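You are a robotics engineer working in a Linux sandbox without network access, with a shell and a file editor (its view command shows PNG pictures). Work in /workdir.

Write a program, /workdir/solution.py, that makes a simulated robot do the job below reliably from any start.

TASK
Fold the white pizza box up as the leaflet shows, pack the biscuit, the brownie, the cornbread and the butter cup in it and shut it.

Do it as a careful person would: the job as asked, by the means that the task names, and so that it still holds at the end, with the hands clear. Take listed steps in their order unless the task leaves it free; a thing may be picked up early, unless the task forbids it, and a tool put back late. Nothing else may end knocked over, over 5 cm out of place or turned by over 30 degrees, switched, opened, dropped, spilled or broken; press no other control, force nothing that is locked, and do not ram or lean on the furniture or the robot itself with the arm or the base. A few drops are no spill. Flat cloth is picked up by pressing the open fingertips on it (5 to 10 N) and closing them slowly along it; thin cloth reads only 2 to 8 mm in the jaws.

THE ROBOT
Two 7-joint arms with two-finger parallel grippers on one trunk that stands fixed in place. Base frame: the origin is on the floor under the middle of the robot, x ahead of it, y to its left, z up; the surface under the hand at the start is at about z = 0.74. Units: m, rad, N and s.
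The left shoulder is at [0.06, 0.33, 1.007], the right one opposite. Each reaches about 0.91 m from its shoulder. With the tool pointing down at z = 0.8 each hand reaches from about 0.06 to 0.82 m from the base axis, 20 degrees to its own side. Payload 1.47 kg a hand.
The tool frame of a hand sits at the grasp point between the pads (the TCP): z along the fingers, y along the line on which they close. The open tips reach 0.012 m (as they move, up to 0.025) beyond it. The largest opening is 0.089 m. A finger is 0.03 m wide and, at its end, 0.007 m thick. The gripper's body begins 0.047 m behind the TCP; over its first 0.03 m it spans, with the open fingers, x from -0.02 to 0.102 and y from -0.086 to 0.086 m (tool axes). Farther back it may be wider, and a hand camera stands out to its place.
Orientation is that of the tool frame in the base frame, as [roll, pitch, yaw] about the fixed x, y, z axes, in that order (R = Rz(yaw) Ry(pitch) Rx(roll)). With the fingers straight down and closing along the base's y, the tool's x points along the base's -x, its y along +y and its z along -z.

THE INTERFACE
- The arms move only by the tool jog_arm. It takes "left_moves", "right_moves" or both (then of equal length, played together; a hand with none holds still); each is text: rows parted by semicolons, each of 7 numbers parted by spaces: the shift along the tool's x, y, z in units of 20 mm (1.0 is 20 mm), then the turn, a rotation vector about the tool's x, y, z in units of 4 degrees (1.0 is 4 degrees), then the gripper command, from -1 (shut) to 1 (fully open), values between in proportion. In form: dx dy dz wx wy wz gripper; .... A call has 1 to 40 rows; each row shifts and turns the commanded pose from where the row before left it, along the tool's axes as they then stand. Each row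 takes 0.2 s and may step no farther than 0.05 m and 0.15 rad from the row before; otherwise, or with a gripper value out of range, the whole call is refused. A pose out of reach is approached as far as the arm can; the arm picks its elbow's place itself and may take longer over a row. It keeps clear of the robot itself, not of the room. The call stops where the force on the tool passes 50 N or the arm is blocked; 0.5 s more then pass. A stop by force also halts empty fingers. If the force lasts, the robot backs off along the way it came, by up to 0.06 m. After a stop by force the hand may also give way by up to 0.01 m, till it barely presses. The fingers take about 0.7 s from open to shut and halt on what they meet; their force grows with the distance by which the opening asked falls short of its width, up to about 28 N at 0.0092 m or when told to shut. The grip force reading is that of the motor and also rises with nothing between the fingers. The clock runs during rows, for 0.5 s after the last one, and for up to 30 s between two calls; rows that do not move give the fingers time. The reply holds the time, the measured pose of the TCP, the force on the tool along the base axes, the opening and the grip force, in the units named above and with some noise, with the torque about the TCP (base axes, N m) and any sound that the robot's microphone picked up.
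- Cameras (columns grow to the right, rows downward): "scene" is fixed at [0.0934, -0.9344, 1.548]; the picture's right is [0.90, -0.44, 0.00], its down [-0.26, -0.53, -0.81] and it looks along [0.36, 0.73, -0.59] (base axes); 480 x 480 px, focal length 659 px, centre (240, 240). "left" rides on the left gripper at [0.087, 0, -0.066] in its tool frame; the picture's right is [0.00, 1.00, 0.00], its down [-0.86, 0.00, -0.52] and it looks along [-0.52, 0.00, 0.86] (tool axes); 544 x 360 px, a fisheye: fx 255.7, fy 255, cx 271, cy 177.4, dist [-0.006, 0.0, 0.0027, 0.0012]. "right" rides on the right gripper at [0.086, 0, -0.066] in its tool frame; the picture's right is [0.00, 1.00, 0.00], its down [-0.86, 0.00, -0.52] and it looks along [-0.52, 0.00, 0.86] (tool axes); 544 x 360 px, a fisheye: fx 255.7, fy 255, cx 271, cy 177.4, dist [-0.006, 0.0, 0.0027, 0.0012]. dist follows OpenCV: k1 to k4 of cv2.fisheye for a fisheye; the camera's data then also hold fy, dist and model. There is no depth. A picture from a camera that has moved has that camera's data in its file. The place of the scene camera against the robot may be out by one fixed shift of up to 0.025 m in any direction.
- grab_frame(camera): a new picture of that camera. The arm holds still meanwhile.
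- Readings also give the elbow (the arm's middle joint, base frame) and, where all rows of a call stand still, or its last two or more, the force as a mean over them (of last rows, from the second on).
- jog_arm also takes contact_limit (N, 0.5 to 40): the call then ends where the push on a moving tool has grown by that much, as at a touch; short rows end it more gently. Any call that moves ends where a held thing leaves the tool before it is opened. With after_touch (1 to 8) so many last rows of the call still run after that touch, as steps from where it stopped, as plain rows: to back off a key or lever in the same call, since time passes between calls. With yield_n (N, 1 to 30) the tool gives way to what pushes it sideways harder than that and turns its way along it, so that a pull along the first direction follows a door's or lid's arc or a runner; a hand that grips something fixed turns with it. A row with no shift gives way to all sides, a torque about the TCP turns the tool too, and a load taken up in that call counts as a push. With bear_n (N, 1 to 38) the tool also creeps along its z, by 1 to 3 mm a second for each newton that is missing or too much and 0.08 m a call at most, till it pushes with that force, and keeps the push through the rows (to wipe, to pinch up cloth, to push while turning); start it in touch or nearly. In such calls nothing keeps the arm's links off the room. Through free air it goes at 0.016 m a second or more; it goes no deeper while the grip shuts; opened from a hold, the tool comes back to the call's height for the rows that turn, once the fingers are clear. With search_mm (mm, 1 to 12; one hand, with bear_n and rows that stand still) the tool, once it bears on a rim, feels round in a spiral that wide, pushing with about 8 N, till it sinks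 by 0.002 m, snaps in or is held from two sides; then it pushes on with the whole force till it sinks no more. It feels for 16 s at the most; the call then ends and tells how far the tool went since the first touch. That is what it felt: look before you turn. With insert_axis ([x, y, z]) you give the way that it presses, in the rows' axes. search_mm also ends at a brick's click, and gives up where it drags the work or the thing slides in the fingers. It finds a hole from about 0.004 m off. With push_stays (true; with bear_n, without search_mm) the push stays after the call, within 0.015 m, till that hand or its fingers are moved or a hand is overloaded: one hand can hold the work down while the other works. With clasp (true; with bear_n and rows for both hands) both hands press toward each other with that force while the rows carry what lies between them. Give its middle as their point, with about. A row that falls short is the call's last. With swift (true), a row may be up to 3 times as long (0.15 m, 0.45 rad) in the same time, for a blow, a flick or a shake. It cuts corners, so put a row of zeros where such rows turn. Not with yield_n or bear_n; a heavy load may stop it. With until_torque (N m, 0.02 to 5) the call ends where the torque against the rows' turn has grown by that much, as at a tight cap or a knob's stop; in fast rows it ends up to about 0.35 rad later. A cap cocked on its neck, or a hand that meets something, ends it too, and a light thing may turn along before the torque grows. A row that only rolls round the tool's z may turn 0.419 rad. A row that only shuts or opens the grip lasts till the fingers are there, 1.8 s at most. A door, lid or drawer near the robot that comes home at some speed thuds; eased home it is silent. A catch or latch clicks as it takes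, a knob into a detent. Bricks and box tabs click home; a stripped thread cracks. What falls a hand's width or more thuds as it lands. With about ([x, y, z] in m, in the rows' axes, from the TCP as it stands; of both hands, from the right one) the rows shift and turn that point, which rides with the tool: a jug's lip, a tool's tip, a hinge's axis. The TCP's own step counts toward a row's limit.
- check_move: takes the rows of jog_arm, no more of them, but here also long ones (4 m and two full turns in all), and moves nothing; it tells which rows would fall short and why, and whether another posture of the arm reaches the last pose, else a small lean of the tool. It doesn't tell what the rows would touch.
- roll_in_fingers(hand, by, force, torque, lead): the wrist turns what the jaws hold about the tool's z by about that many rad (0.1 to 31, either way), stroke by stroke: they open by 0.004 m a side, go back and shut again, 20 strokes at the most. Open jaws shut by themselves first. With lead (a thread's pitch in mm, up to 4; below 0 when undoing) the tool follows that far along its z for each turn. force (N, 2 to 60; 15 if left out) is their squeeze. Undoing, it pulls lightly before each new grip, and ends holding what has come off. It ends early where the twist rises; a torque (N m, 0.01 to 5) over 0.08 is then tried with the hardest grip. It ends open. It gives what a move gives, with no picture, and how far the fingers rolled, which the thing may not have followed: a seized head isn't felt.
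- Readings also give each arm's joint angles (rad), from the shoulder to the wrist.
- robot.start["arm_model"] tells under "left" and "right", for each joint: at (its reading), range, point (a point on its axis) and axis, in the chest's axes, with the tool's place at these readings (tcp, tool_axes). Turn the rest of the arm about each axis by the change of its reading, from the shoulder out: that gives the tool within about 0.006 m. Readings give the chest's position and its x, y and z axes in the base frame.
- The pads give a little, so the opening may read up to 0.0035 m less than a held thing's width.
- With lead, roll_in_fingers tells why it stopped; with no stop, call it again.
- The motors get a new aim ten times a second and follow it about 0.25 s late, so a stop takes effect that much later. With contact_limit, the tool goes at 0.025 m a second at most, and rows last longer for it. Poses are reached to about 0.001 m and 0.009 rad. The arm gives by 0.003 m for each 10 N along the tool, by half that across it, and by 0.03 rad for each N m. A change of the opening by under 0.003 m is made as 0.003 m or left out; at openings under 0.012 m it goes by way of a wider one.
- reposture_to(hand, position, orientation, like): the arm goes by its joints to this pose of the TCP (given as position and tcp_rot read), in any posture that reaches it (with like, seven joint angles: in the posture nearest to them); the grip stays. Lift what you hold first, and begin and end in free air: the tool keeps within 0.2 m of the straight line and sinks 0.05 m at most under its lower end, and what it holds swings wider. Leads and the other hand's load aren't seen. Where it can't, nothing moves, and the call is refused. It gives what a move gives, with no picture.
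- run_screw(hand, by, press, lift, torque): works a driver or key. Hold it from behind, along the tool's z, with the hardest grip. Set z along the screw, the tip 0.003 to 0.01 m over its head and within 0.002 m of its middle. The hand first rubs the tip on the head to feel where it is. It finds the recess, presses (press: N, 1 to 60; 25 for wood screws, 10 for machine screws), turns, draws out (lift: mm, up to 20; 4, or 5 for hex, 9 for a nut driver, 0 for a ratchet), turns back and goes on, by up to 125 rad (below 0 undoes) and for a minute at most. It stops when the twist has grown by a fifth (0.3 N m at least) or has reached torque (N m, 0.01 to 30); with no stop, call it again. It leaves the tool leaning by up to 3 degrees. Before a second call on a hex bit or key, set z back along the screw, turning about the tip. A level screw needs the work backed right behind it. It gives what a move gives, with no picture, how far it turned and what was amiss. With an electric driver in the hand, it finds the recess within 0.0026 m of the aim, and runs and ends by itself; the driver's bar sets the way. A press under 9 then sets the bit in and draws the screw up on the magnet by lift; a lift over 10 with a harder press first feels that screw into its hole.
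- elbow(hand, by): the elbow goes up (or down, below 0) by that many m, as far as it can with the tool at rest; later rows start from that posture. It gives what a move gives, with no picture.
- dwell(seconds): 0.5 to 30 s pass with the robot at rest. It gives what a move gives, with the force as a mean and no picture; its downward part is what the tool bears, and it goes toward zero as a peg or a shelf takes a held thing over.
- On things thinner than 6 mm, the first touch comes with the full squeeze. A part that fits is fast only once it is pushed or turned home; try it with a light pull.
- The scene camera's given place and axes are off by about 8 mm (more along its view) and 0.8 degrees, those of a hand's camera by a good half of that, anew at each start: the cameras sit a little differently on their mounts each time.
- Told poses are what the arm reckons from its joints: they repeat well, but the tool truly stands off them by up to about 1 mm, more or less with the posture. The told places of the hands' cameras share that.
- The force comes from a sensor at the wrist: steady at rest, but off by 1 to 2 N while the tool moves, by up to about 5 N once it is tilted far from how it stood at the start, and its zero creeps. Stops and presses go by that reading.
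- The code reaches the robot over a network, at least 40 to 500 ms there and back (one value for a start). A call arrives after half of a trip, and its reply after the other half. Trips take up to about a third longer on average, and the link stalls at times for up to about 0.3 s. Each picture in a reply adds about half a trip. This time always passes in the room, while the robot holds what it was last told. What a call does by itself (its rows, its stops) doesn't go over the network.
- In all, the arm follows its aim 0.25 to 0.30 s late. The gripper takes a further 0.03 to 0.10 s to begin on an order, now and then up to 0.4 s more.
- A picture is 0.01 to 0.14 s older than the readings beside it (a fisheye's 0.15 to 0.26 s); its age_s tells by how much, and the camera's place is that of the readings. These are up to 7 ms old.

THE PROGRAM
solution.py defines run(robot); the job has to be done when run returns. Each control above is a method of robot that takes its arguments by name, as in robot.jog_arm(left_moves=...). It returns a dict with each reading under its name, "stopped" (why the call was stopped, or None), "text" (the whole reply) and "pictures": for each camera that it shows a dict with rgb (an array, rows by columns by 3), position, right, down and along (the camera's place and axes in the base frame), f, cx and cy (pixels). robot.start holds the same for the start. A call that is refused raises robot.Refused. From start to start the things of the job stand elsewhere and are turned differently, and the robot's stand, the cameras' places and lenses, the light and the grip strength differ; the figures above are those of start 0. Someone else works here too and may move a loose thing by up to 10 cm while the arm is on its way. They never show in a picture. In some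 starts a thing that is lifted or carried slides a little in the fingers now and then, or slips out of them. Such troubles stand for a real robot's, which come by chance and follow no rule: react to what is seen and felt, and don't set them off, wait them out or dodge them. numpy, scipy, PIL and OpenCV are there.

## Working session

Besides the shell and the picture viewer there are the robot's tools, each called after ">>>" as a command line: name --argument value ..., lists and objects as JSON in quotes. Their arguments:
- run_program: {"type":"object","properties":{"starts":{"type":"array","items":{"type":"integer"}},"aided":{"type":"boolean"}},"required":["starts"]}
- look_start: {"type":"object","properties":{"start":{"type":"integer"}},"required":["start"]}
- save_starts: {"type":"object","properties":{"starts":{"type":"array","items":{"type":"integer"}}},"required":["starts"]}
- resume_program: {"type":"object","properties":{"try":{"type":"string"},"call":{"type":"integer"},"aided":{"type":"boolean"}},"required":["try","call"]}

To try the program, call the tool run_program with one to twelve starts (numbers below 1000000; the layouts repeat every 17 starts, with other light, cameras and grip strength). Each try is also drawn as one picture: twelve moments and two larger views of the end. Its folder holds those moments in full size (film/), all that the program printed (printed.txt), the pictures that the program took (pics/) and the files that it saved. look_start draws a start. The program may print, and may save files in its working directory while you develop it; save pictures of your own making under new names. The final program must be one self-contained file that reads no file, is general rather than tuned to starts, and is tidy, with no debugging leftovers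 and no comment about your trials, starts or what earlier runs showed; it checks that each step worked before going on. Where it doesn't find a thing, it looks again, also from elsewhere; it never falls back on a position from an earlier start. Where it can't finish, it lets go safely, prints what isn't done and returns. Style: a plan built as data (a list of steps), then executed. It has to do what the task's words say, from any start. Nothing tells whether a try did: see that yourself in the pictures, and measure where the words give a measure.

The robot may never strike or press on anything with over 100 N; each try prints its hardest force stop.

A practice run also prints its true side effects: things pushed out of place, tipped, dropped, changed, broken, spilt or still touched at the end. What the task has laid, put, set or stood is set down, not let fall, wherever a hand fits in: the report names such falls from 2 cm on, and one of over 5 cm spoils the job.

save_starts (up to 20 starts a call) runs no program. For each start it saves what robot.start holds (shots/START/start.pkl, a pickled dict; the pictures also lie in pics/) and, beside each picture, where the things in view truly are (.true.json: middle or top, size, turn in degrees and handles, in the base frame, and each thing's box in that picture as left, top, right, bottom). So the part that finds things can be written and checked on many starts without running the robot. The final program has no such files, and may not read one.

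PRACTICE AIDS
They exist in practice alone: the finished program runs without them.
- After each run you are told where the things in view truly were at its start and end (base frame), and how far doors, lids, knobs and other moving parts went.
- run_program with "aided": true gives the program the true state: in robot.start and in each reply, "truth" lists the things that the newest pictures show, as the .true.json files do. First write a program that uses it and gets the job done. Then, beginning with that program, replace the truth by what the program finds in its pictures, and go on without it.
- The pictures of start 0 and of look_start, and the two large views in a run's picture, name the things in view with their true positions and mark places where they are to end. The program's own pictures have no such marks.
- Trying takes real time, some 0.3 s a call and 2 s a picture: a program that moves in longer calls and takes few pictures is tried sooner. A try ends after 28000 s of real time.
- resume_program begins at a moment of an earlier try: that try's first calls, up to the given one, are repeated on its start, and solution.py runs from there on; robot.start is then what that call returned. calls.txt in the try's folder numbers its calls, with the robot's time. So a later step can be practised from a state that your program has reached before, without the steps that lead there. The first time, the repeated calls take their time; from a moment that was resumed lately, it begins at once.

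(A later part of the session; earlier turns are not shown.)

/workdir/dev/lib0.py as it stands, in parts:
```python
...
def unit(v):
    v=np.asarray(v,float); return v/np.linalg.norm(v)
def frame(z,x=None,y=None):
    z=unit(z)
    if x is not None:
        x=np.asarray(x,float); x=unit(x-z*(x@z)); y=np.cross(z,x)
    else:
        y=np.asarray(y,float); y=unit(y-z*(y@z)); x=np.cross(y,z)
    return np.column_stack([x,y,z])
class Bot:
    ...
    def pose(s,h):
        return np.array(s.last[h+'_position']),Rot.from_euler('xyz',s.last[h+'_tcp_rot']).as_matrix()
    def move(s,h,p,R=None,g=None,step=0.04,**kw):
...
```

>>> run_program --starts '[0]' --aided true

```text
start 0: the program ran to its end; ended at 18 s after 15 calls; force stops 0; side effects: none; picture: runs/002_start0/film.png
truly, at the start (base frame, m): white pizza box middle [0.528, -0.017, 0.741], turned 177.0 degrees; biscuit middle [0.417, 0.245, 0.752], turned -11.0 degrees; white pizza box inside top [0.528, -0.019, 0.743], turned 177.0 degrees; brownie middle [0.585, 0.233, 0.751], turned 6.0 degrees; cornbread middle [0.771, 0.185, 0.752], turned 85.0 degrees; butter cup middle [0.681, 0.189, 0.75], turned 15.0 degrees; white pizza box right back ear middle [0.407, -0.132, 0.741], turned to 0.0 degrees (shut 90.0, open 0.0); white pizza box back wall middle [0.522, -0.138, 0.741], turned to -0.0 degrees (shut 90.0, open 0.0); white pizza box right side middle [0.413, -0.012, 0.741], turned to 0.0 degrees (shut 90.0, open 0.0); white pizza box right lid wing middle [0.411, -0.252, 0.741], turned to 0.0 degrees (shut 90.0, open 0.0); white pizza box lid middle [0.517, -0.253, 0.741], turned to 0.0 degrees (shut 90.0, open 0.0); white pizza box left back ear middle [0.638, -0.143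, 0.741], turned to 0.0 degrees (shut 90.0, open 0.0); white pizza box left side middle [0.644, -0.023, 0.741], turned to 0.0 degrees (shut 90.0, open 0.0); white pizza box right front ear middle [0.419, 0.11, 0.741], turned to -0.0 degrees (shut 90.0, open 0.0); white pizza box left lid wing middle [0.622, -0.262, 0.741], turned to 0.0 degrees (shut 90.0, open 0.0); white pizza box front wall middle [0.534, 0.103, 0.741], turned to -0.0 degrees (shut 90.0, open 0.0)
truly, at the end (base frame, m): white pizza box middle [0.528, -0.017, 0.741], turned 177.0 degrees; biscuit middle [0.417, 0.245, 0.752], turned -11.0 degrees; white pizza box inside top [0.528, -0.019, 0.743], turned 177.0 degrees; brownie middle [0.585, 0.233, 0.751], turned 6.0 degrees; cornbread middle [0.771, 0.185, 0.752], turned 85.0 degrees; butter cup middle [0.681, 0.189, 0.75], turned 15.0 degrees; white pizza box front wall middle [0.534, 0.103, 0.741], turned to -0.0 degrees (shut 90.0, open 0.0); white pizza box wall top middle [0.535, 0.131, 0.741], turned to -0.0 degrees (shut 90.0, open 0.0); white pizza box inner wall middle [0.536, 0.158, 0.741], turned to 0.0 degrees (shut 90.0, open 0.0); white pizza box left front ear middle [0.649, 0.099, 0.741], turned to -0.0 degrees (shut 90.0, open 0.0); white pizza box right front ear middle [0.419, 0.11, 0.741], turned to -0.0 degrees (shut 90.0, open 0.0); white pizza box left side middle [0.644, -0.023, 0.741], turned to 0.0 degrees (shut 90.0, open 0.0); white pizza box right side middle [0.413, -0.012, 0.741], turned to 0.0 degrees (shut 90.0, open 0.0); white pizza box back wall middle [0.522, -0.138, 0.741], turned to -0.0 degrees (shut 90.0, open 0.0); white pizza box left back ear middle [0.638, -0.143, 0.741], turned to 0.0 degrees (shut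 90.0, open 0.0); white pizza box right back ear middle [0.407, -0.132, 0.741], turned to 0.0 degrees (shut 90.0, open 0.0)
truly, parts that move: white pizza box right back ear turns from 90 (shut) to 0 (open) degrees: 0 at the start, 0 to 0 on the way, 0 at the end; white pizza box back wall turns from 90 (shut) to 0 (open) degrees: -0 at the start, -0 to -0 on the way, -0 at the end; white pizza box right side turns from 90 (shut) to 0 (open) degrees: 0 at the start, 0 to 0 on the way, 0 at the end; white pizza box right lid wing turns from 90 (shut) to 0 (open) degrees: 0 at the start, 0 to 0 on the way, 0 at the end; white pizza box lid turns from 90 (shut) to 0 (open) degrees: 0 at the start, 0 to 0 on the way, 0 at the end; white pizza box left back ear turns from 90 (shut) to 0 (open) degrees: 0 at the start, 0 to 0 on the way, 0 at the end; white pizza box left side turns from 90 (shut) to 0 (open) degrees: 0 at the start, 0 to 0 on the way, 0 at the end; white pizza box right front ear turns from 90 (shut) to 0 (open) degrees: -0 at the start, -0 to -0 on the way, -0 at the end
ter cup', 'centre': [0.681, 0.189, 0.75], 'size': [0.048, 0.048, 0.021], 'yaw': 15.0, 'tilt': 0, 'foot_top_z': [0.74, 0.761]}
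{'name': 'white pizza box left side', 'centre': [0.644, -0.023, 0.741], 'moves': 'turns', 'axis': [-0.05, -1.0, 0.0], 'pivot': [0.619, -0.022, 0.741], 'now': 0.0, 'shut_open': [90.0, 0.0]}
{'name': 'white pizza box left front ear', 'centre': [0.649, 0.099, 0.741], 'handles': [[0.641, 0.123, 0.741]], 'moves': 'turns', 'axis': [1.0, -0.05, 0.0], 'pivot': [0.649, 0.07, 0.741], 'now': -0.0, 'shut_open': [90.0, 0.0]}
{'name': 'leaflet', 'centre': [0.842, -0.081, 0.873], 'size': [0.42, 0.193, 0.265], 'yaw': -92.0, 'tilt': 0, 'foot_top_z': [0.74, 1.005]}
{'name': 'white pizza box front wall', 'centre': [0.534, 0.103, 0.741], 'moves': 'turns', 'axis': [1.0, -0.05, 0.0], 'pivot': [0.533, 0.079, 0.741], 'now': -0.0, 'shut_open': [90.0, 0.0]}
{'name': 'white pizza box left back ear', 'centre': [0.638, -0.143, 0.741], 'handles': [[0.627, -0.163, 0.741]], 'moves': 'turns', 'axis': [-1.0, 0.05, 0.0], 'pivot': [0.64, -0.116, 0.741], 'now': 0.0, 'shut_open': [90.0, 0.0]}
{'name': 'white pizza box wall top', 'centre': [0.535, 0.131, 0.741], 'moves': 'turns', 'axis': [1.0, -0.05, 0.0], 'pivot': [0.535, 0.127, 0.741], 'now': -0.0, 'shut_open': [90.0, 0.0]}
{'name': 'white pizza box inner wall', 'centre': [0.536, 0.158, 0.741], 'handles': [[0.537, 0.173, 0.741]], 'moves': 'turns', 'axis': [1.0, -0.05, 0.0], 'pivot': [0.535, 0.134, 0.741], 'now': 0.0, 'shut_open': [90.0, 0.0]}
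{'name': 'white pizza box back wall', 'centre': [0.522, -0.138, 0.741], 'moves': 'turns', 'axis': [-1.0, 0.05, 0.0], 'pivot': [0.523, -0.114, 0.741], 'now': -0.0, 'shut_open': [90.0, 0.0]}
{'name': 'white pizza box right side', 'centre': [0.413, -0.012, 0.741], 'moves': 'turns', 'axis': [0.05, 1.0, 0.0], 'pivot': [0.437, -0.013, 0.741], 'now': 0.0, 'shut_open': [90.0, 0.0]}
{'name': 'white pizza box right front ear', 'centre': [0.419, 0.11, 0.741], 'handles': [[0.424, 0.133, 0.741]], 'moves': 'turns', 'axis': [1.0, -0.05, 0.0], 'pivot': [0.416, 0.081, 0.741], 'now': -0.0, 'shut_open': [90.0, 0.0]}
right -> [0.76 0.08 1.  ] got [0.7597 0.079  0.9997] None []
right -> [ 0.76 -0.04  1.  ] got [ 0.7602 -0.0377  1.0001] None []
right -> [ 0.76 -0.16  1.  ] got [ 0.7603 -0.1615  1.0004] None []
right -> [ 0.55 -0.25  0.9 ] got [ 0.5486 -0.25    0.9003] None []
right -> [ 0.55 -0.1   0.85] got [ 0.5506 -0.1001  0.849 ] None []
right -> [0.55 0.08 0.85] got [0.5515 0.0793 0.8509] None []
```

```bash
cd /workdir && ls -R runs/002_start0; cat runs/002_start0/calls.txt; grep -v "^{'name" runs/002_start0/printed.txt; grep "^{'name" runs/002_start0/printed.txt | sort -u | cut -c1-260
python3 -c "
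import pickle,cv2,numpy as np
P=pickle.load(open('runs/002_start0/pics.pkl','rb'))
ims=[list(o['pictures'].values())[0]['rgb'][:,:,::-1] for o in P]
cv2.imwrite('tmp/a.png',np.vstack([np.hstack([cv2.resize(cv2.rotate(i,cv2.ROTATE_180),None,fx=1.8,fy=1.8,interpolation=cv2.INTER_CUBIC) for i in ims[k:k+2]]) for k in (0,2)]))
cv2.imwrite('tmp/b.png',np.vstack([np.hstack([cv2.resize(cv2.rotate(i,cv2.ROTATE_180),None,fx=1.8,fy=1.8,interpolation=cv2.INTER_CUBIC) for i in ims[k:k+2]]) for k in (4,6)]))
T={}
for o in P:
    for t in o['truth']: T[t['name']]=t
print([t for n,t in T.items() if 'lid' in n or 'flap' in n], list(T))
"
```

```text
runs/002_start0:
calls.txt
film
film.png
pics
pics.pkl
printed.txt
solution.py

runs/002_start0/film:
00_0s.png
01_0s.png
02_7s.png
03_7s.png
04_7s.png
05_12s.png
06_12s.png
07_17s.png
08_17s.png
09_17s.png
10_18s.png
11_18s.png

runs/002_start0/pics:
000_left.json
000_left.png
000_right.json
000_right.png
000_scene.json
000_scene.png
002_right.json
002_right.png
004_right.json
004_right.png
007_right.json
007_right.png
009_right.json
009_right.png
012_right.json
012_right.png
014_right.json
014_right.png
016_right.json
016_right.png
018_left.json
018_left.png
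1 2.1 s jog_arm
2 2.2 s grab_frame
3 4.7 s jog_arm
4 4.8 s grab_frame
5 7.1 s jog_arm
6 7.3 s grab_frame
7 9.7 s jog_arm
8 9.9 s grab_frame
9 12.2 s jog_arm
10 12.4 s grab_frame
11 14.4 s jog_arm
12 14.5 s grab_frame
13 17.1 s jog_arm
14 17.3 s grab_frame
15 17.6 s grab_frame
['Refused', 'start']
right -> [0.66 0.02 0.98] got [0.6605 0.02   0.9809] None []
time: 2.1
left_position: [0.3726, 0.2741, 1.0814]
left_tcp_rot: [-3.142, -0.002, -3.142]
left_wrist_force: [-0.1, -0.2, 0.2]
left_moment: [0.03, -0.02, -0.01]
left_gripper_width: 0.0888
left_grasp_force: 0.1
left_joint angles: [0.913, -0.654, -0.511, 2.201, -0.302, 1.532, -2.635]
left_elbow: [-0.0071, 0.4581, 1.2669]
right_position: [0.6605, 0.02, 0.9809]
right_tcp_rot: [-3.142, 0.417, 3.14]
right_wrist_force: [-0.3, -0.1, 0.0]
right_moment: [0.0, -0.06, -0.01]
right_gripper_width: 0.0888
right_grasp_force: 0.1
right_joint angles: [0.653, 0.525, -0.087, 1.415, -0.243, 0.866, -2.428]
right_elbow: [0.215, -0.217, 1.2341]
right joints allow a turn about the tool's z of: [6.109, -0.698]
chest position: [-0.0001, -0.0003, 1.0069]
chest axes: [[1.0, 0.0, 0.0], [0.0, 1.0, 0.0001], [0.0, -0.0001, 1.0]]
dict_keys(['stopped', 'text', 'time', 'left_position', 'left_tcp_rot', 'left_wrist_force', 'left_moment', 'left_gripper_width', 'left_grasp_force', 'left_joint angles', 'left_elbow', 'right_position', 'right_tcp_rot', 'right_wrist_force', 'right_moment', 'right_gripper_width', 'right_grasp_force', 'right_joint angles', 'right_elbow', "right joints allow a turn about the tool's z of", 'chest position', 'chest axes', 'truth', 'pictures'])
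taken
dict_keys(['stopped', 'text', 'taken', 'truth', 'pictures'])
right -> [0.76 0.08 1.  ] got [0.7597 0.079  0.9997] None []
right -> [ 0.76 -0.04  1.  ] got [ 0.7602 -0.0377  1.0001] None []
right -> [ 0.76 -0.16  1.  ] got [ 0.7603 -0.1615  1.0004] None []
right -> [ 0.55 -0.25  0.9 ] got [ 0.5486 -0.25    0.9003] None []
right -> [ 0.55 -0.1   0.85] got [ 0.5506 -0.1001  0.849 ] None []
right -> [0.55 0.08 0.85] got [0.5515 0.0793 0.8509] None []
{'name': 'biscuit', 'centre': [0.417, 0.245, 0.752], 'size': [0.054, 0.053, 0.024], 'yaw': -11.0, 'tilt': 0, 'foot_top_z': [0.74, 0.764]}
{'name': 'brownie', 'centre': [0.585, 0.233, 0.751], 'size': [0.058, 0.042, 0.022], 'yaw': 6.0, 'tilt': 0, 'foot_top_z': [0.74, 0.762]}
{'name': 'butter cup', 'centre': [0.681, 0.189, 0.75], 'size': [0.048, 0.048, 0.021], 'yaw': 15.0, 'tilt': 0, 'foot_top_z': [0.74, 0.761]}
{'name': 'cornbread', 'centre': [0.771, 0.185, 0.752], 'size': [0.052, 0.052, 0.024], 'yaw': 85.0, 'tilt': 0, 'foot_top_z': [0.74, 0.764]}
{'name': 'leaflet', 'centre': [0.842, -0.081, 0.873], 'size': [0.42, 0.193, 0.265], 'yaw': -92.0, 'tilt': 0, 'foot_top_z': [0.74, 1.005]}
{'name': 'white pizza box back wall', 'centre': [0.522, -0.138, 0.741], 'moves': 'turns', 'axis': [-1.0, 0.05, 0.0], 'pivot': [0.523, -0.114, 0.741], 'now': -0.0, 'shut_open': [90.0, 0.0]}
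{'name': 'white pizza box front wall', 'centre': [0.534, 0.103, 0.741], 'moves': 'turns', 'axis': [1.0, -0.05, 0.0], 'pivot': [0.533, 0.079, 0.741], 'now': -0.0, 'shut_open': [90.0, 0.0]}
{'name': 'white pizza box inner wall', 'centre': [0.536, 0.158, 0.741], 'handles': [[0.537, 0.173, 0.741]], 'moves': 'turns', 'axis': [1.0, -0.05, 0.0], 'pivot': [0.535, 0.134, 0.741], 'now': 0.0, 'shut_open': [90.0, 0.0]}
{'name': 'white pizza box inside', 'top': [0.528, -0.019, 0.743], 'size': [0.156, 0.156], 'yaw': 177.0}
{'name': 'white pizza box left back ear', 'centre': [0.638, -0.143, 0.741], 'handles': [[0.627, -0.163, 0.741]], 'moves': 'turns', 'axis': [-1.0, 0.05, 0.0], 'pivot': [0.64, -0.116, 0.741], 'now': 0.0, 'shut_open': [90.0, 0.0]}
{'name': 'white pizza box left front ear', 'centre': [0.649, 0.099, 0.741], 'handles': [[0.641, 0.123, 0.741]], 'moves': 'turns', 'axis': [1.0, -0.05, 0.0], 'pivot': [0.649, 0.07, 0.741], 'now': -0.0, 'shut_open': [90.0, 0.0]}
{'name': 'white pizza box left lid wing', 'centre': [0.622, -0.262, 0.741], 'handles': [[0.635, -0.273, 0.741]], 'moves': 'turns', 'axis': [-0.05, -1.0, 0.0], 'pivot': [0.604, -0.258, 0.741], 'now': 0.0, 'shut_open': [90.0, 0.0]}
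{'name': 'white pizza box left side', 'centre': [0.644, -0.023, 0.741], 'moves': 'turns', 'axis': [-0.05, -1.0, 0.0], 'pivot': [0.619, -0.022, 0.741], 'now': 0.0, 'shut_open': [90.0, 0.0]}
{'name': 'white pizza box lid', 'centre': [0.517, -0.253, 0.741], 'moves': 'turns', 'axis': [-1.0, 0.05, 0.0], 'pivot': [0.521, -0.162, 0.741], 'now': 0.0, 'shut_open': [90.0, 0.0]}
{'name': 'white pizza box right back ear', 'centre': [0.407, -0.132, 0.741], 'handles': [[0.41, -0.153, 0.741]], 'moves': 'turns', 'axis': [-1.0, 0.05, 0.0], 'pivot': [0.408, -0.105, 0.741], 'now': 0.0, 'shut_open': [90.0, 0.0]}
{'name': 'white pizza box right front ear', 'centre': [0.419, 0.11, 0.741], 'handles': [[0.424, 0.133, 0.741]], 'moves': 'turns', 'axis': [1.0, -0.05, 0.0], 'pivot': [0.416, 0.081, 0.741], 'now': -0.0, 'shut_open': [90.0, 0.0]}
{'name': 'white pizza box right lid wing', 'centre': [0.411, -0.252, 0.741], 'handles': [[0.397, -0.262, 0.741]], 'moves': 'turns', 'axis': [0.05, 1.0, 0.0], 'pivot': [0.43, -0.249, 0.741], 'now': 0.0, 'shut_open': [90.0, 0.0]}
{'name': 'white pizza box right side', 'centre': [0.413, -0.012, 0.741], 'moves': 'turns', 'axis': [0.05, 1.0, 0.0], 'pivot': [0.437, -0.013, 0.741], 'now': 0.0, 'shut_open': [90.0, 0.0]}
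{'name': 'white pizza box wall top', 'centre': [0.535, 0.131, 0.741], 'moves': 'turns', 'axis': [1.0, -0.05, 0.0], 'pivot': [0.535, 0.127, 0.741], 'now': -0.0, 'shut_open': [90.0, 0.0]}
{'name': 'white pizza box', 'centre': [0.528, -0.017, 0.741], 'size': [0.183, 0.193, 0.003], 'yaw': 177.0, 'tilt': 0, 'foot_top_z': [0.74, 0.743]}
[{'name': 'white pizza box left lid wing', 'centre': [0.622, -0.262, 0.741], 'handles': [[0.635, -0.273, 0.741]], 'moves': 'turns', 'axis': [-0.05, -1.0, 0.0], 'pivot': [0.604, -0.258, 0.741], 'now': 0.0, 'shut_open': [90.0, 0.0]}, {'name': 'white pizza box lid', 'centre': [0.517, -0.253, 0.741], 'moves': 'turns', 'axis': [-1.0, 0.05, 0.0], 'pivot': [0.521, -0.162, 0.741], 'now': 0.0, 'shut_open': [90.0, 0.0]}, {'name': 'white pizza box lid flap', 'centre': [0.511, -0.364, 0.741], 'handles': [[0.511, -0.377, 0.741]], 'moves': 'turns', 'axis': [-1.0, 0.05, 0.0], 'pivot': [0.512, -0.345, 0.741], 'now': 0.0, 'shut_open': [90.0, 0.0]}, {'name': 'white pizza box right lid wing', 'centre': [0.411, -0.252, 0.741], 'handles': [[0.397, -0.262, 0.741]], 'moves': 'turns', 'axis': [0.05, 1.0, 0.0], 'pivot': [0.43, -0.249, 0.741], 'now': 0.0, 'shut_open': [90.0, 0.0]}] ['white pizza box', 'biscuit', 'white pizza box inside', 'brownie', 'cornbread', 'butter cup', 'white pizza box left side', 'white pizza box left front ear', 'leaflet', 'white pizza box front wall', 'white pizza box left back ear', 'white pizza box wall top', 'white pizza box inner wall', 'white pizza box back wall', 'white pizza box right side', 'white pizza box right front ear', 'white pizza box left lid wing', 'white pizza box lid', 'white pizza box lid flap', 'white pizza box right lid wing', 'white pizza box right back ear', 'small peeled onion', 'small jalapeno']
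```

View /workdir/tmp/a.png

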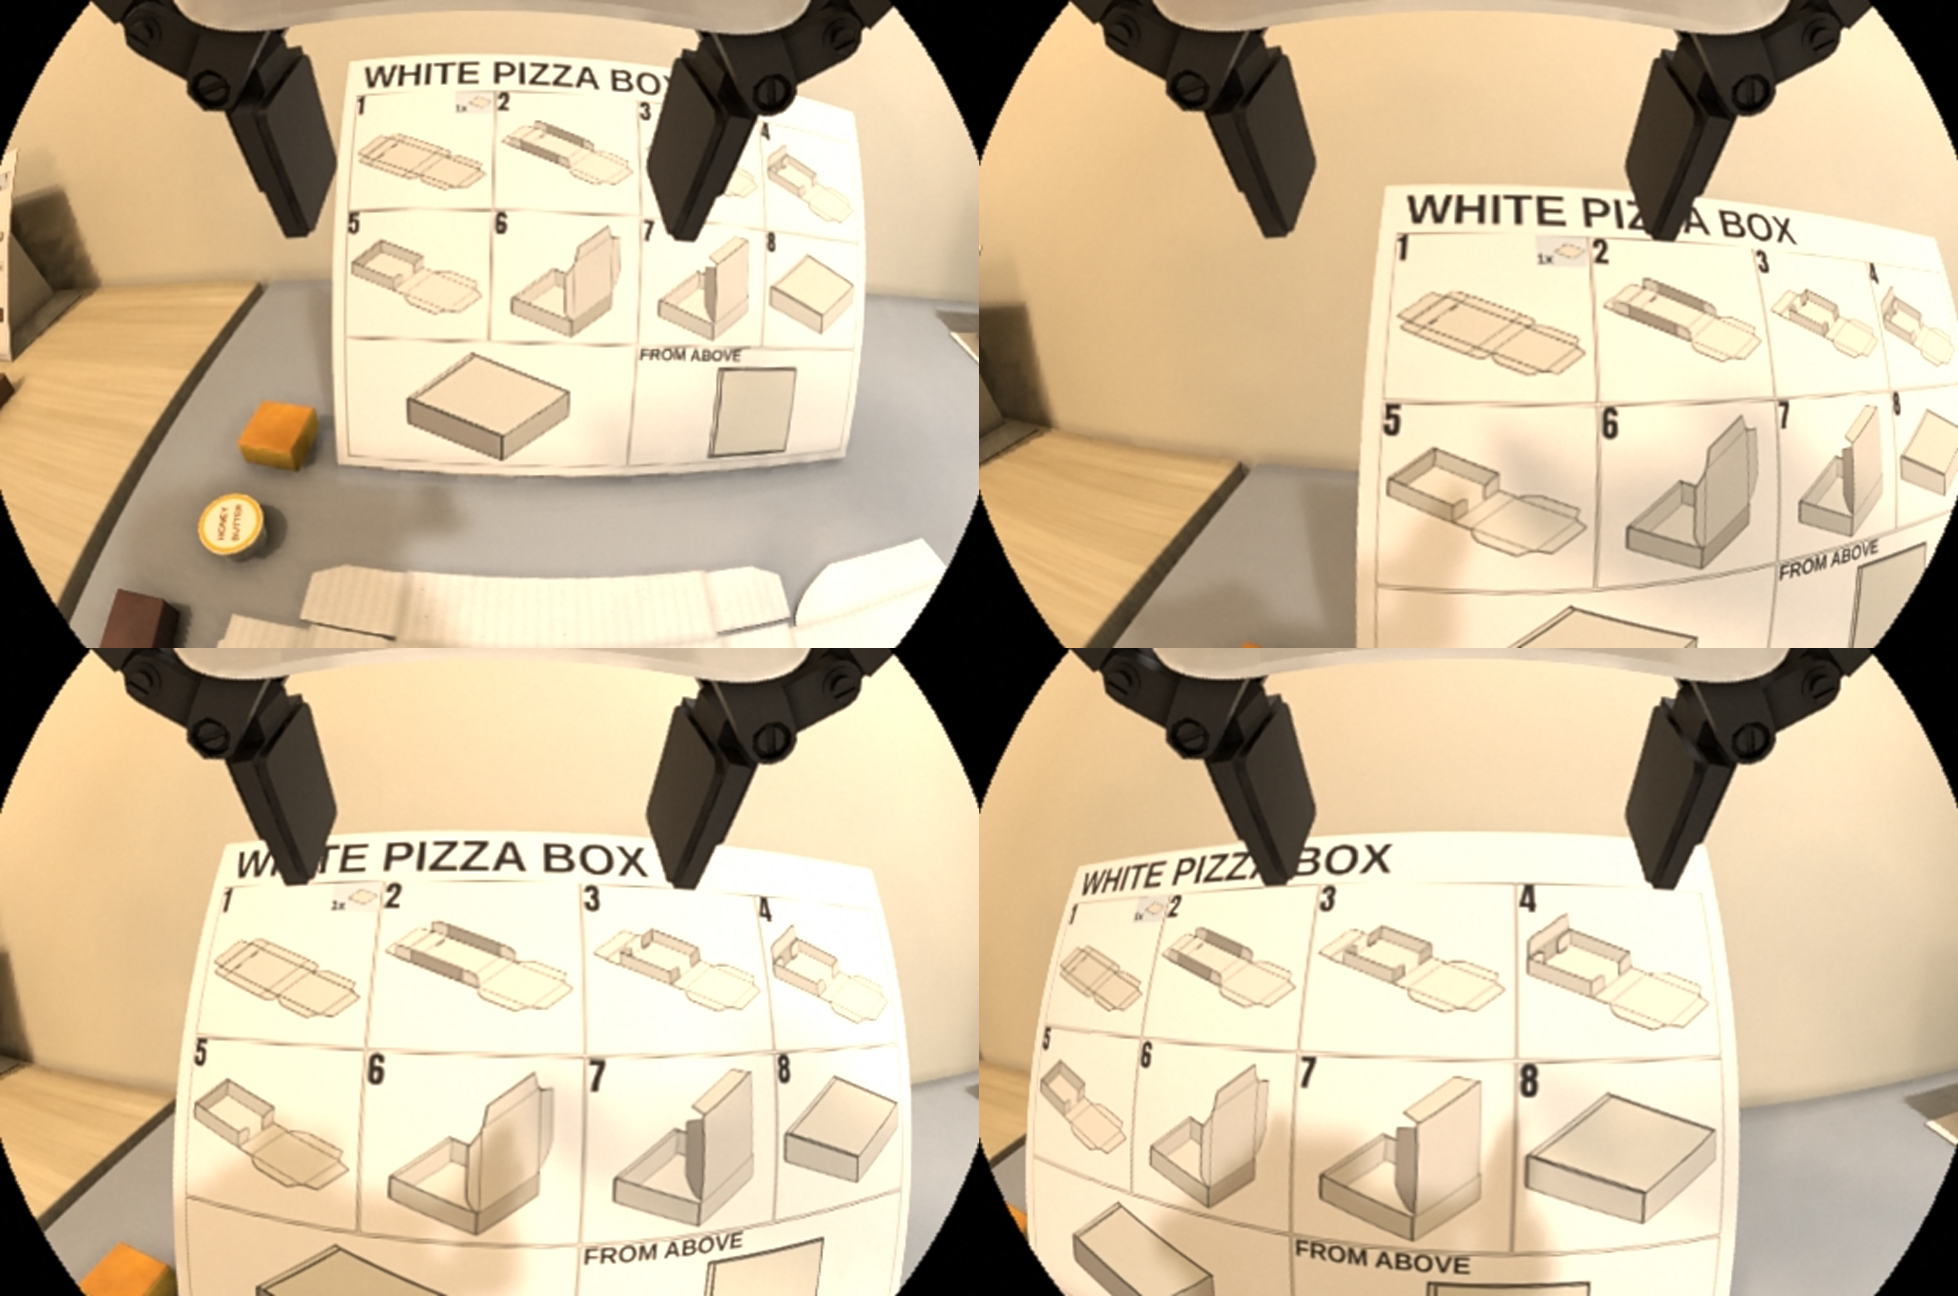

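View /workdir/tmp/b.png

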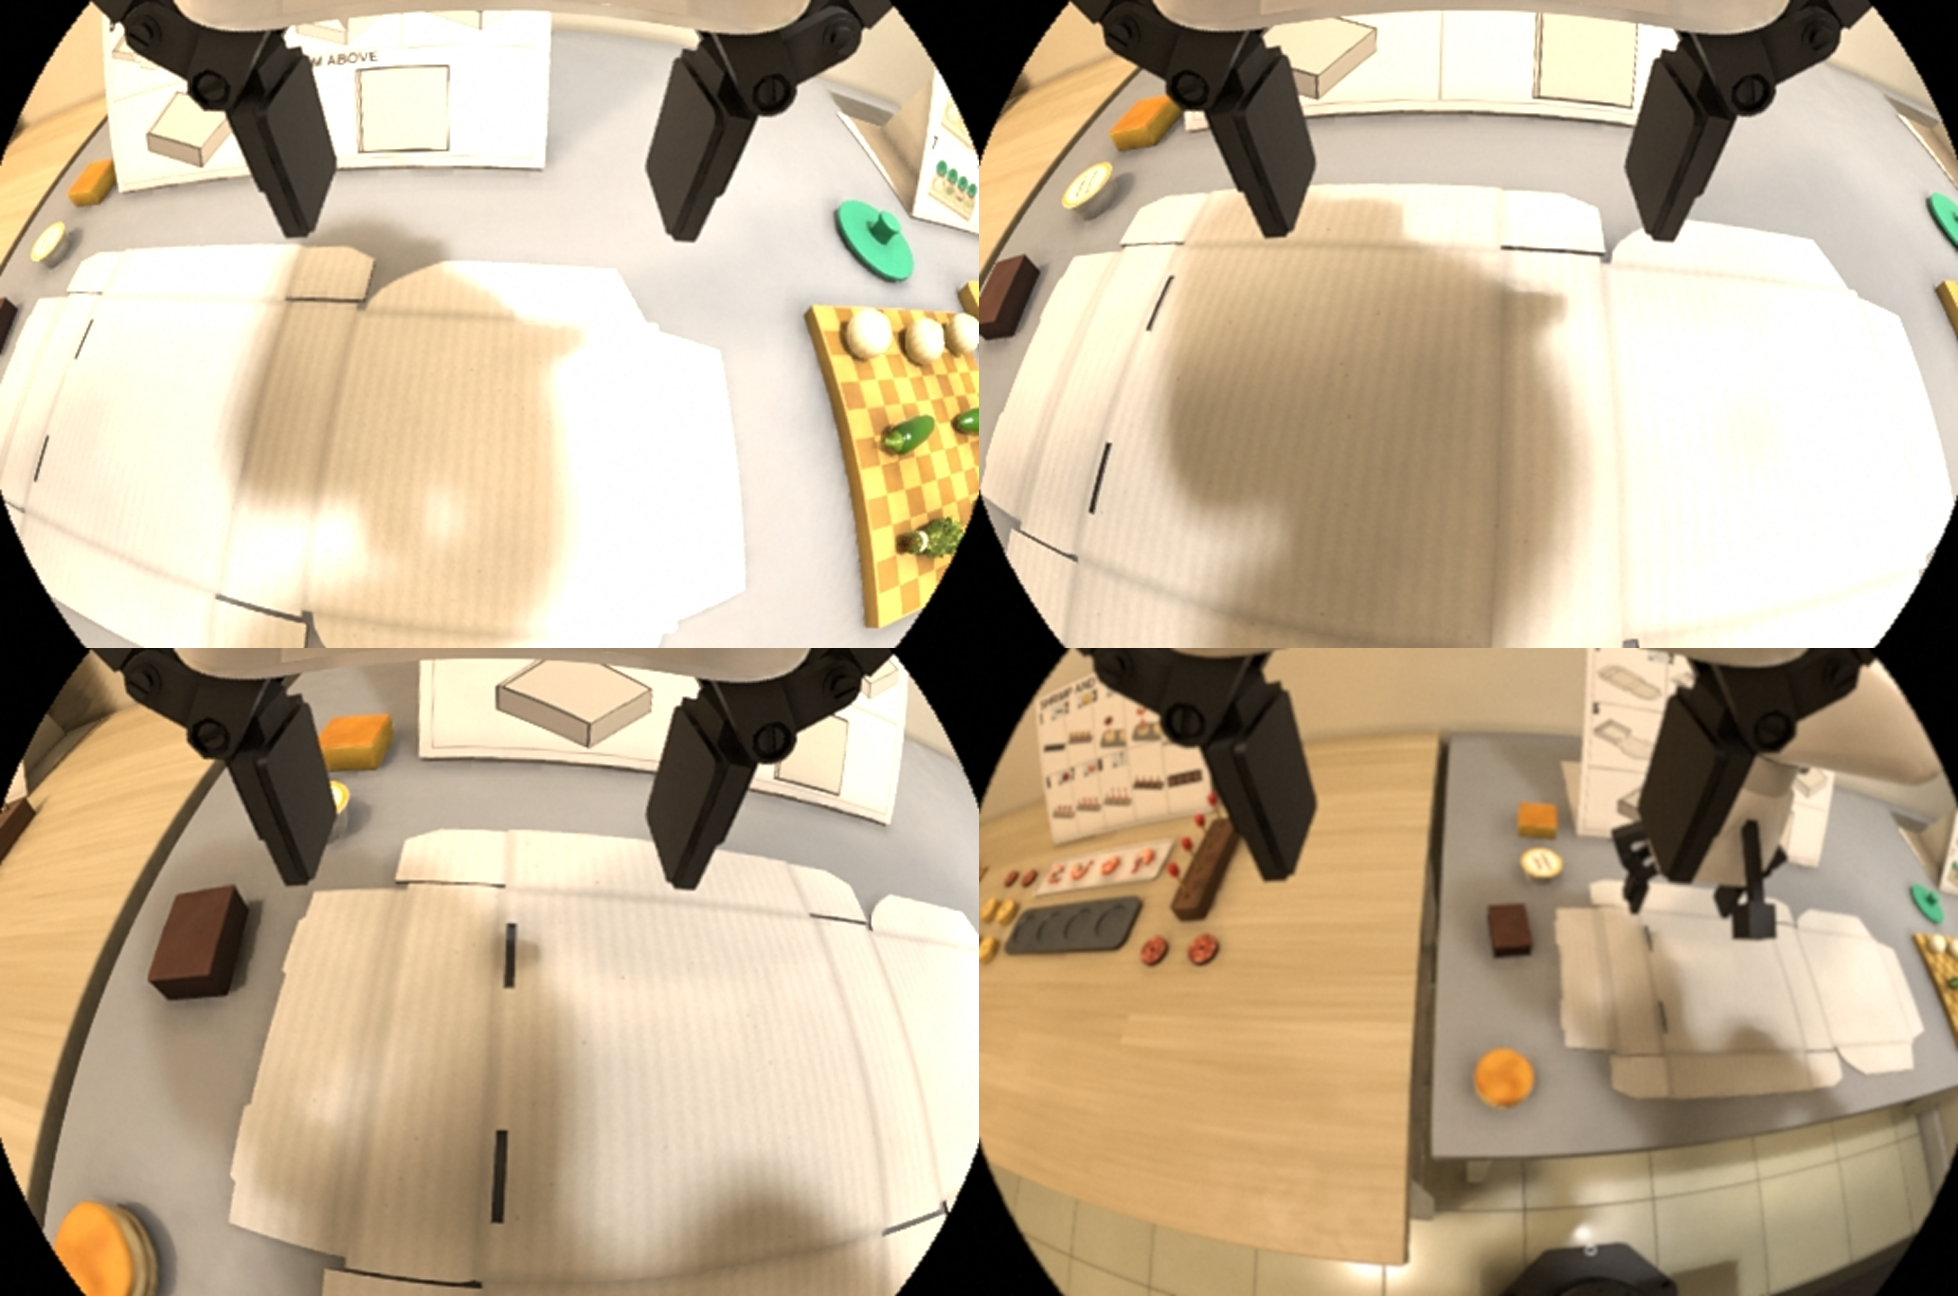

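```bash
cd /workdir && cat > dev/vis.py <<'EOF'
import numpy as np, cv2
def project(cam,P):
    P=np.asarray(P,float); d=P-np.asarray(cam['position'])
    x=d@np.asarray(cam['right']); y=d@np.asarray(cam['down']); z=d@np.asarray(cam['along'])
    if cam.get('model')=='fisheye':
        r=np.hypot(x,y)+1e-12; th=np.arctan2(r,z); k=cam['dist']; t2=th*th
        s=th*(1+t2*(k[0]+t2*(k[1]+t2*(k[2]+t2*k[3]))))/r
        return np.stack([cam['cx']+cam['f']*x*s,cam['cy']+cam['fy']*y*s],-1)
    return np.stack([cam['cx']+cam['f']*x/z,cam['cy']+cam['f']*y/z],-1)
def ortho(cam,o,eu,ev,ur,vr,res):
    u=np.arange(ur[0],ur[1],res); v=np.arange(vr[0],vr[1],res)
    P=np.asarray(o)+u[None,:,None]*np.asarray(eu)+v[:,None,None]*np.asarray(ev)
    q=project(cam,P).astype(np.float32)
    return cv2.remap(cam['rgb'],q[...,0],q[...,1],cv2.INTER_CUBIC)
def grid(im,ur,vr,res,step=0.01):
    im=np.ascontiguousarray(im); ov=im.copy()
    for k in range(int(np.ceil(ur[0]/step)),int(ur[1]/step)+1):
        x=int(round((k*step-ur[0])/res)); cv2.line(ov,(x,0),(x,im.shape[0]),(255,0,0) if k%5 else (0,0,255),1)
        if k%2==0: cv2.putText(im,str(int(round(k*step*1000))),(x-10,12),0,0.38,(0,0,255),1);cv2.putText(ov,str(int(round(k*step*1000))),(x-10,12),0,0.38,(0,0,255),1)
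    for k in range(int(np.ceil(vr[0]/step)),int(vr[1]/step)+1):
        y=int(round((k*step-vr[0])/res)); cv2.line(ov,(0,y),(im.shape[1],y),(255,0,0) if k%5 else (0,0,255),1)
        if k%2==0: cv2.putText(im,str(int(round(k*step*1000))),(0,y+4),0,0.38,(0,0,255),1);cv2.putText(ov,str(int(round(k*step*1000))),(0,y+4),0,0.38,(0,0,255),1)
    return cv2.addWeighted(im,0.75,ov,0.25,0)
EOF
python3 -c "
import sys; sys.path.insert(0,'dev')
from vis import *
import pickle
P=pickle.load(open('runs/002_start0/pics.pkl','rb'))
s=pickle.load(open('shots/0/start.pkl','rb'))
a=np.radians(-2.8); eu=np.array([np.cos(a),np.sin(a),0]); ev=np.array([-np.sin(a),np.cos(a),0])
o=[0.528,-0.0175,0.743]
ur=(-0.39,0.22); vr=(-0.155,0.155); res=0.00033
ims=[grid(ortho(c,o,ev,eu,ur,vr,res)[:,:,::-1],ur,vr,res) for c in [s['pictures']['right'],s['pictures']['scene']]]
cv2.imwrite('tmp/a.png',np.vstack(ims))
"; pip list 2>/dev/null | head -50; which gcc g++ cc
cat > dev/e2.py <<'EOF'
def run(robot):
    b=Bot(robot)
    pics=[]
    def snap(c):
        o=robot.grab_frame(camera=c); o['pose']=b.pose('right'); o['w']=b.last['right_gripper_width']; pics.append(o); return o
    def grip(g):
        b.g['right']=g; b.last.update(robot.jog_arm(right_moves='0 0 0 0 0 0 %f;0 0 0 0 0 0 %f'%(g,g))); print(g,b.last['right_gripper_width'],b.last['right_position'])
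    # left camera looks along -y
    z=unit([0,-0.857,-0.515]); 
    b.move('left',[0.5,0.16,0.95],frame(z,x=[0,0,1]) if 0 else frame(unit([0,-1,-0.15]),x=[0,0,-1]))
    b.move('right',[0.5,-0.02,0.84],frame([0,0,-1],y=[0,1,0]))
    grip(1); snap('left'); grip(-1); snap('left')
    b.move('right',[0.5,-0.02,0.84],frame([0,0,-1],x=[0,-1,0]))
    grip(-1); snap('left'); grip(0); snap('left'); grip(1); snap('left')
    grip(-1); b.move('right',[0.5,0.10,0.87]); grip(-1); snap('left'); grip(-0.7); snap('left')
    pickle.dump(pics,open('pics.pkl','wb'))
EOF
cat dev/lib0.py dev/e2.py > solution.py
```

```text
which: no gcc in (/usr/local/sbin:/usr/local/bin:/usr/sbin:/usr/bin:/sbin:/bin)
which: no g++ in (/usr/local/sbin:/usr/local/bin:/usr/sbin:/usr/bin:/sbin:/bin)
which: no cc in (/usr/local/sbin:/usr/local/bin:/usr/sbin:/usr/bin:/sbin:/bin)
```

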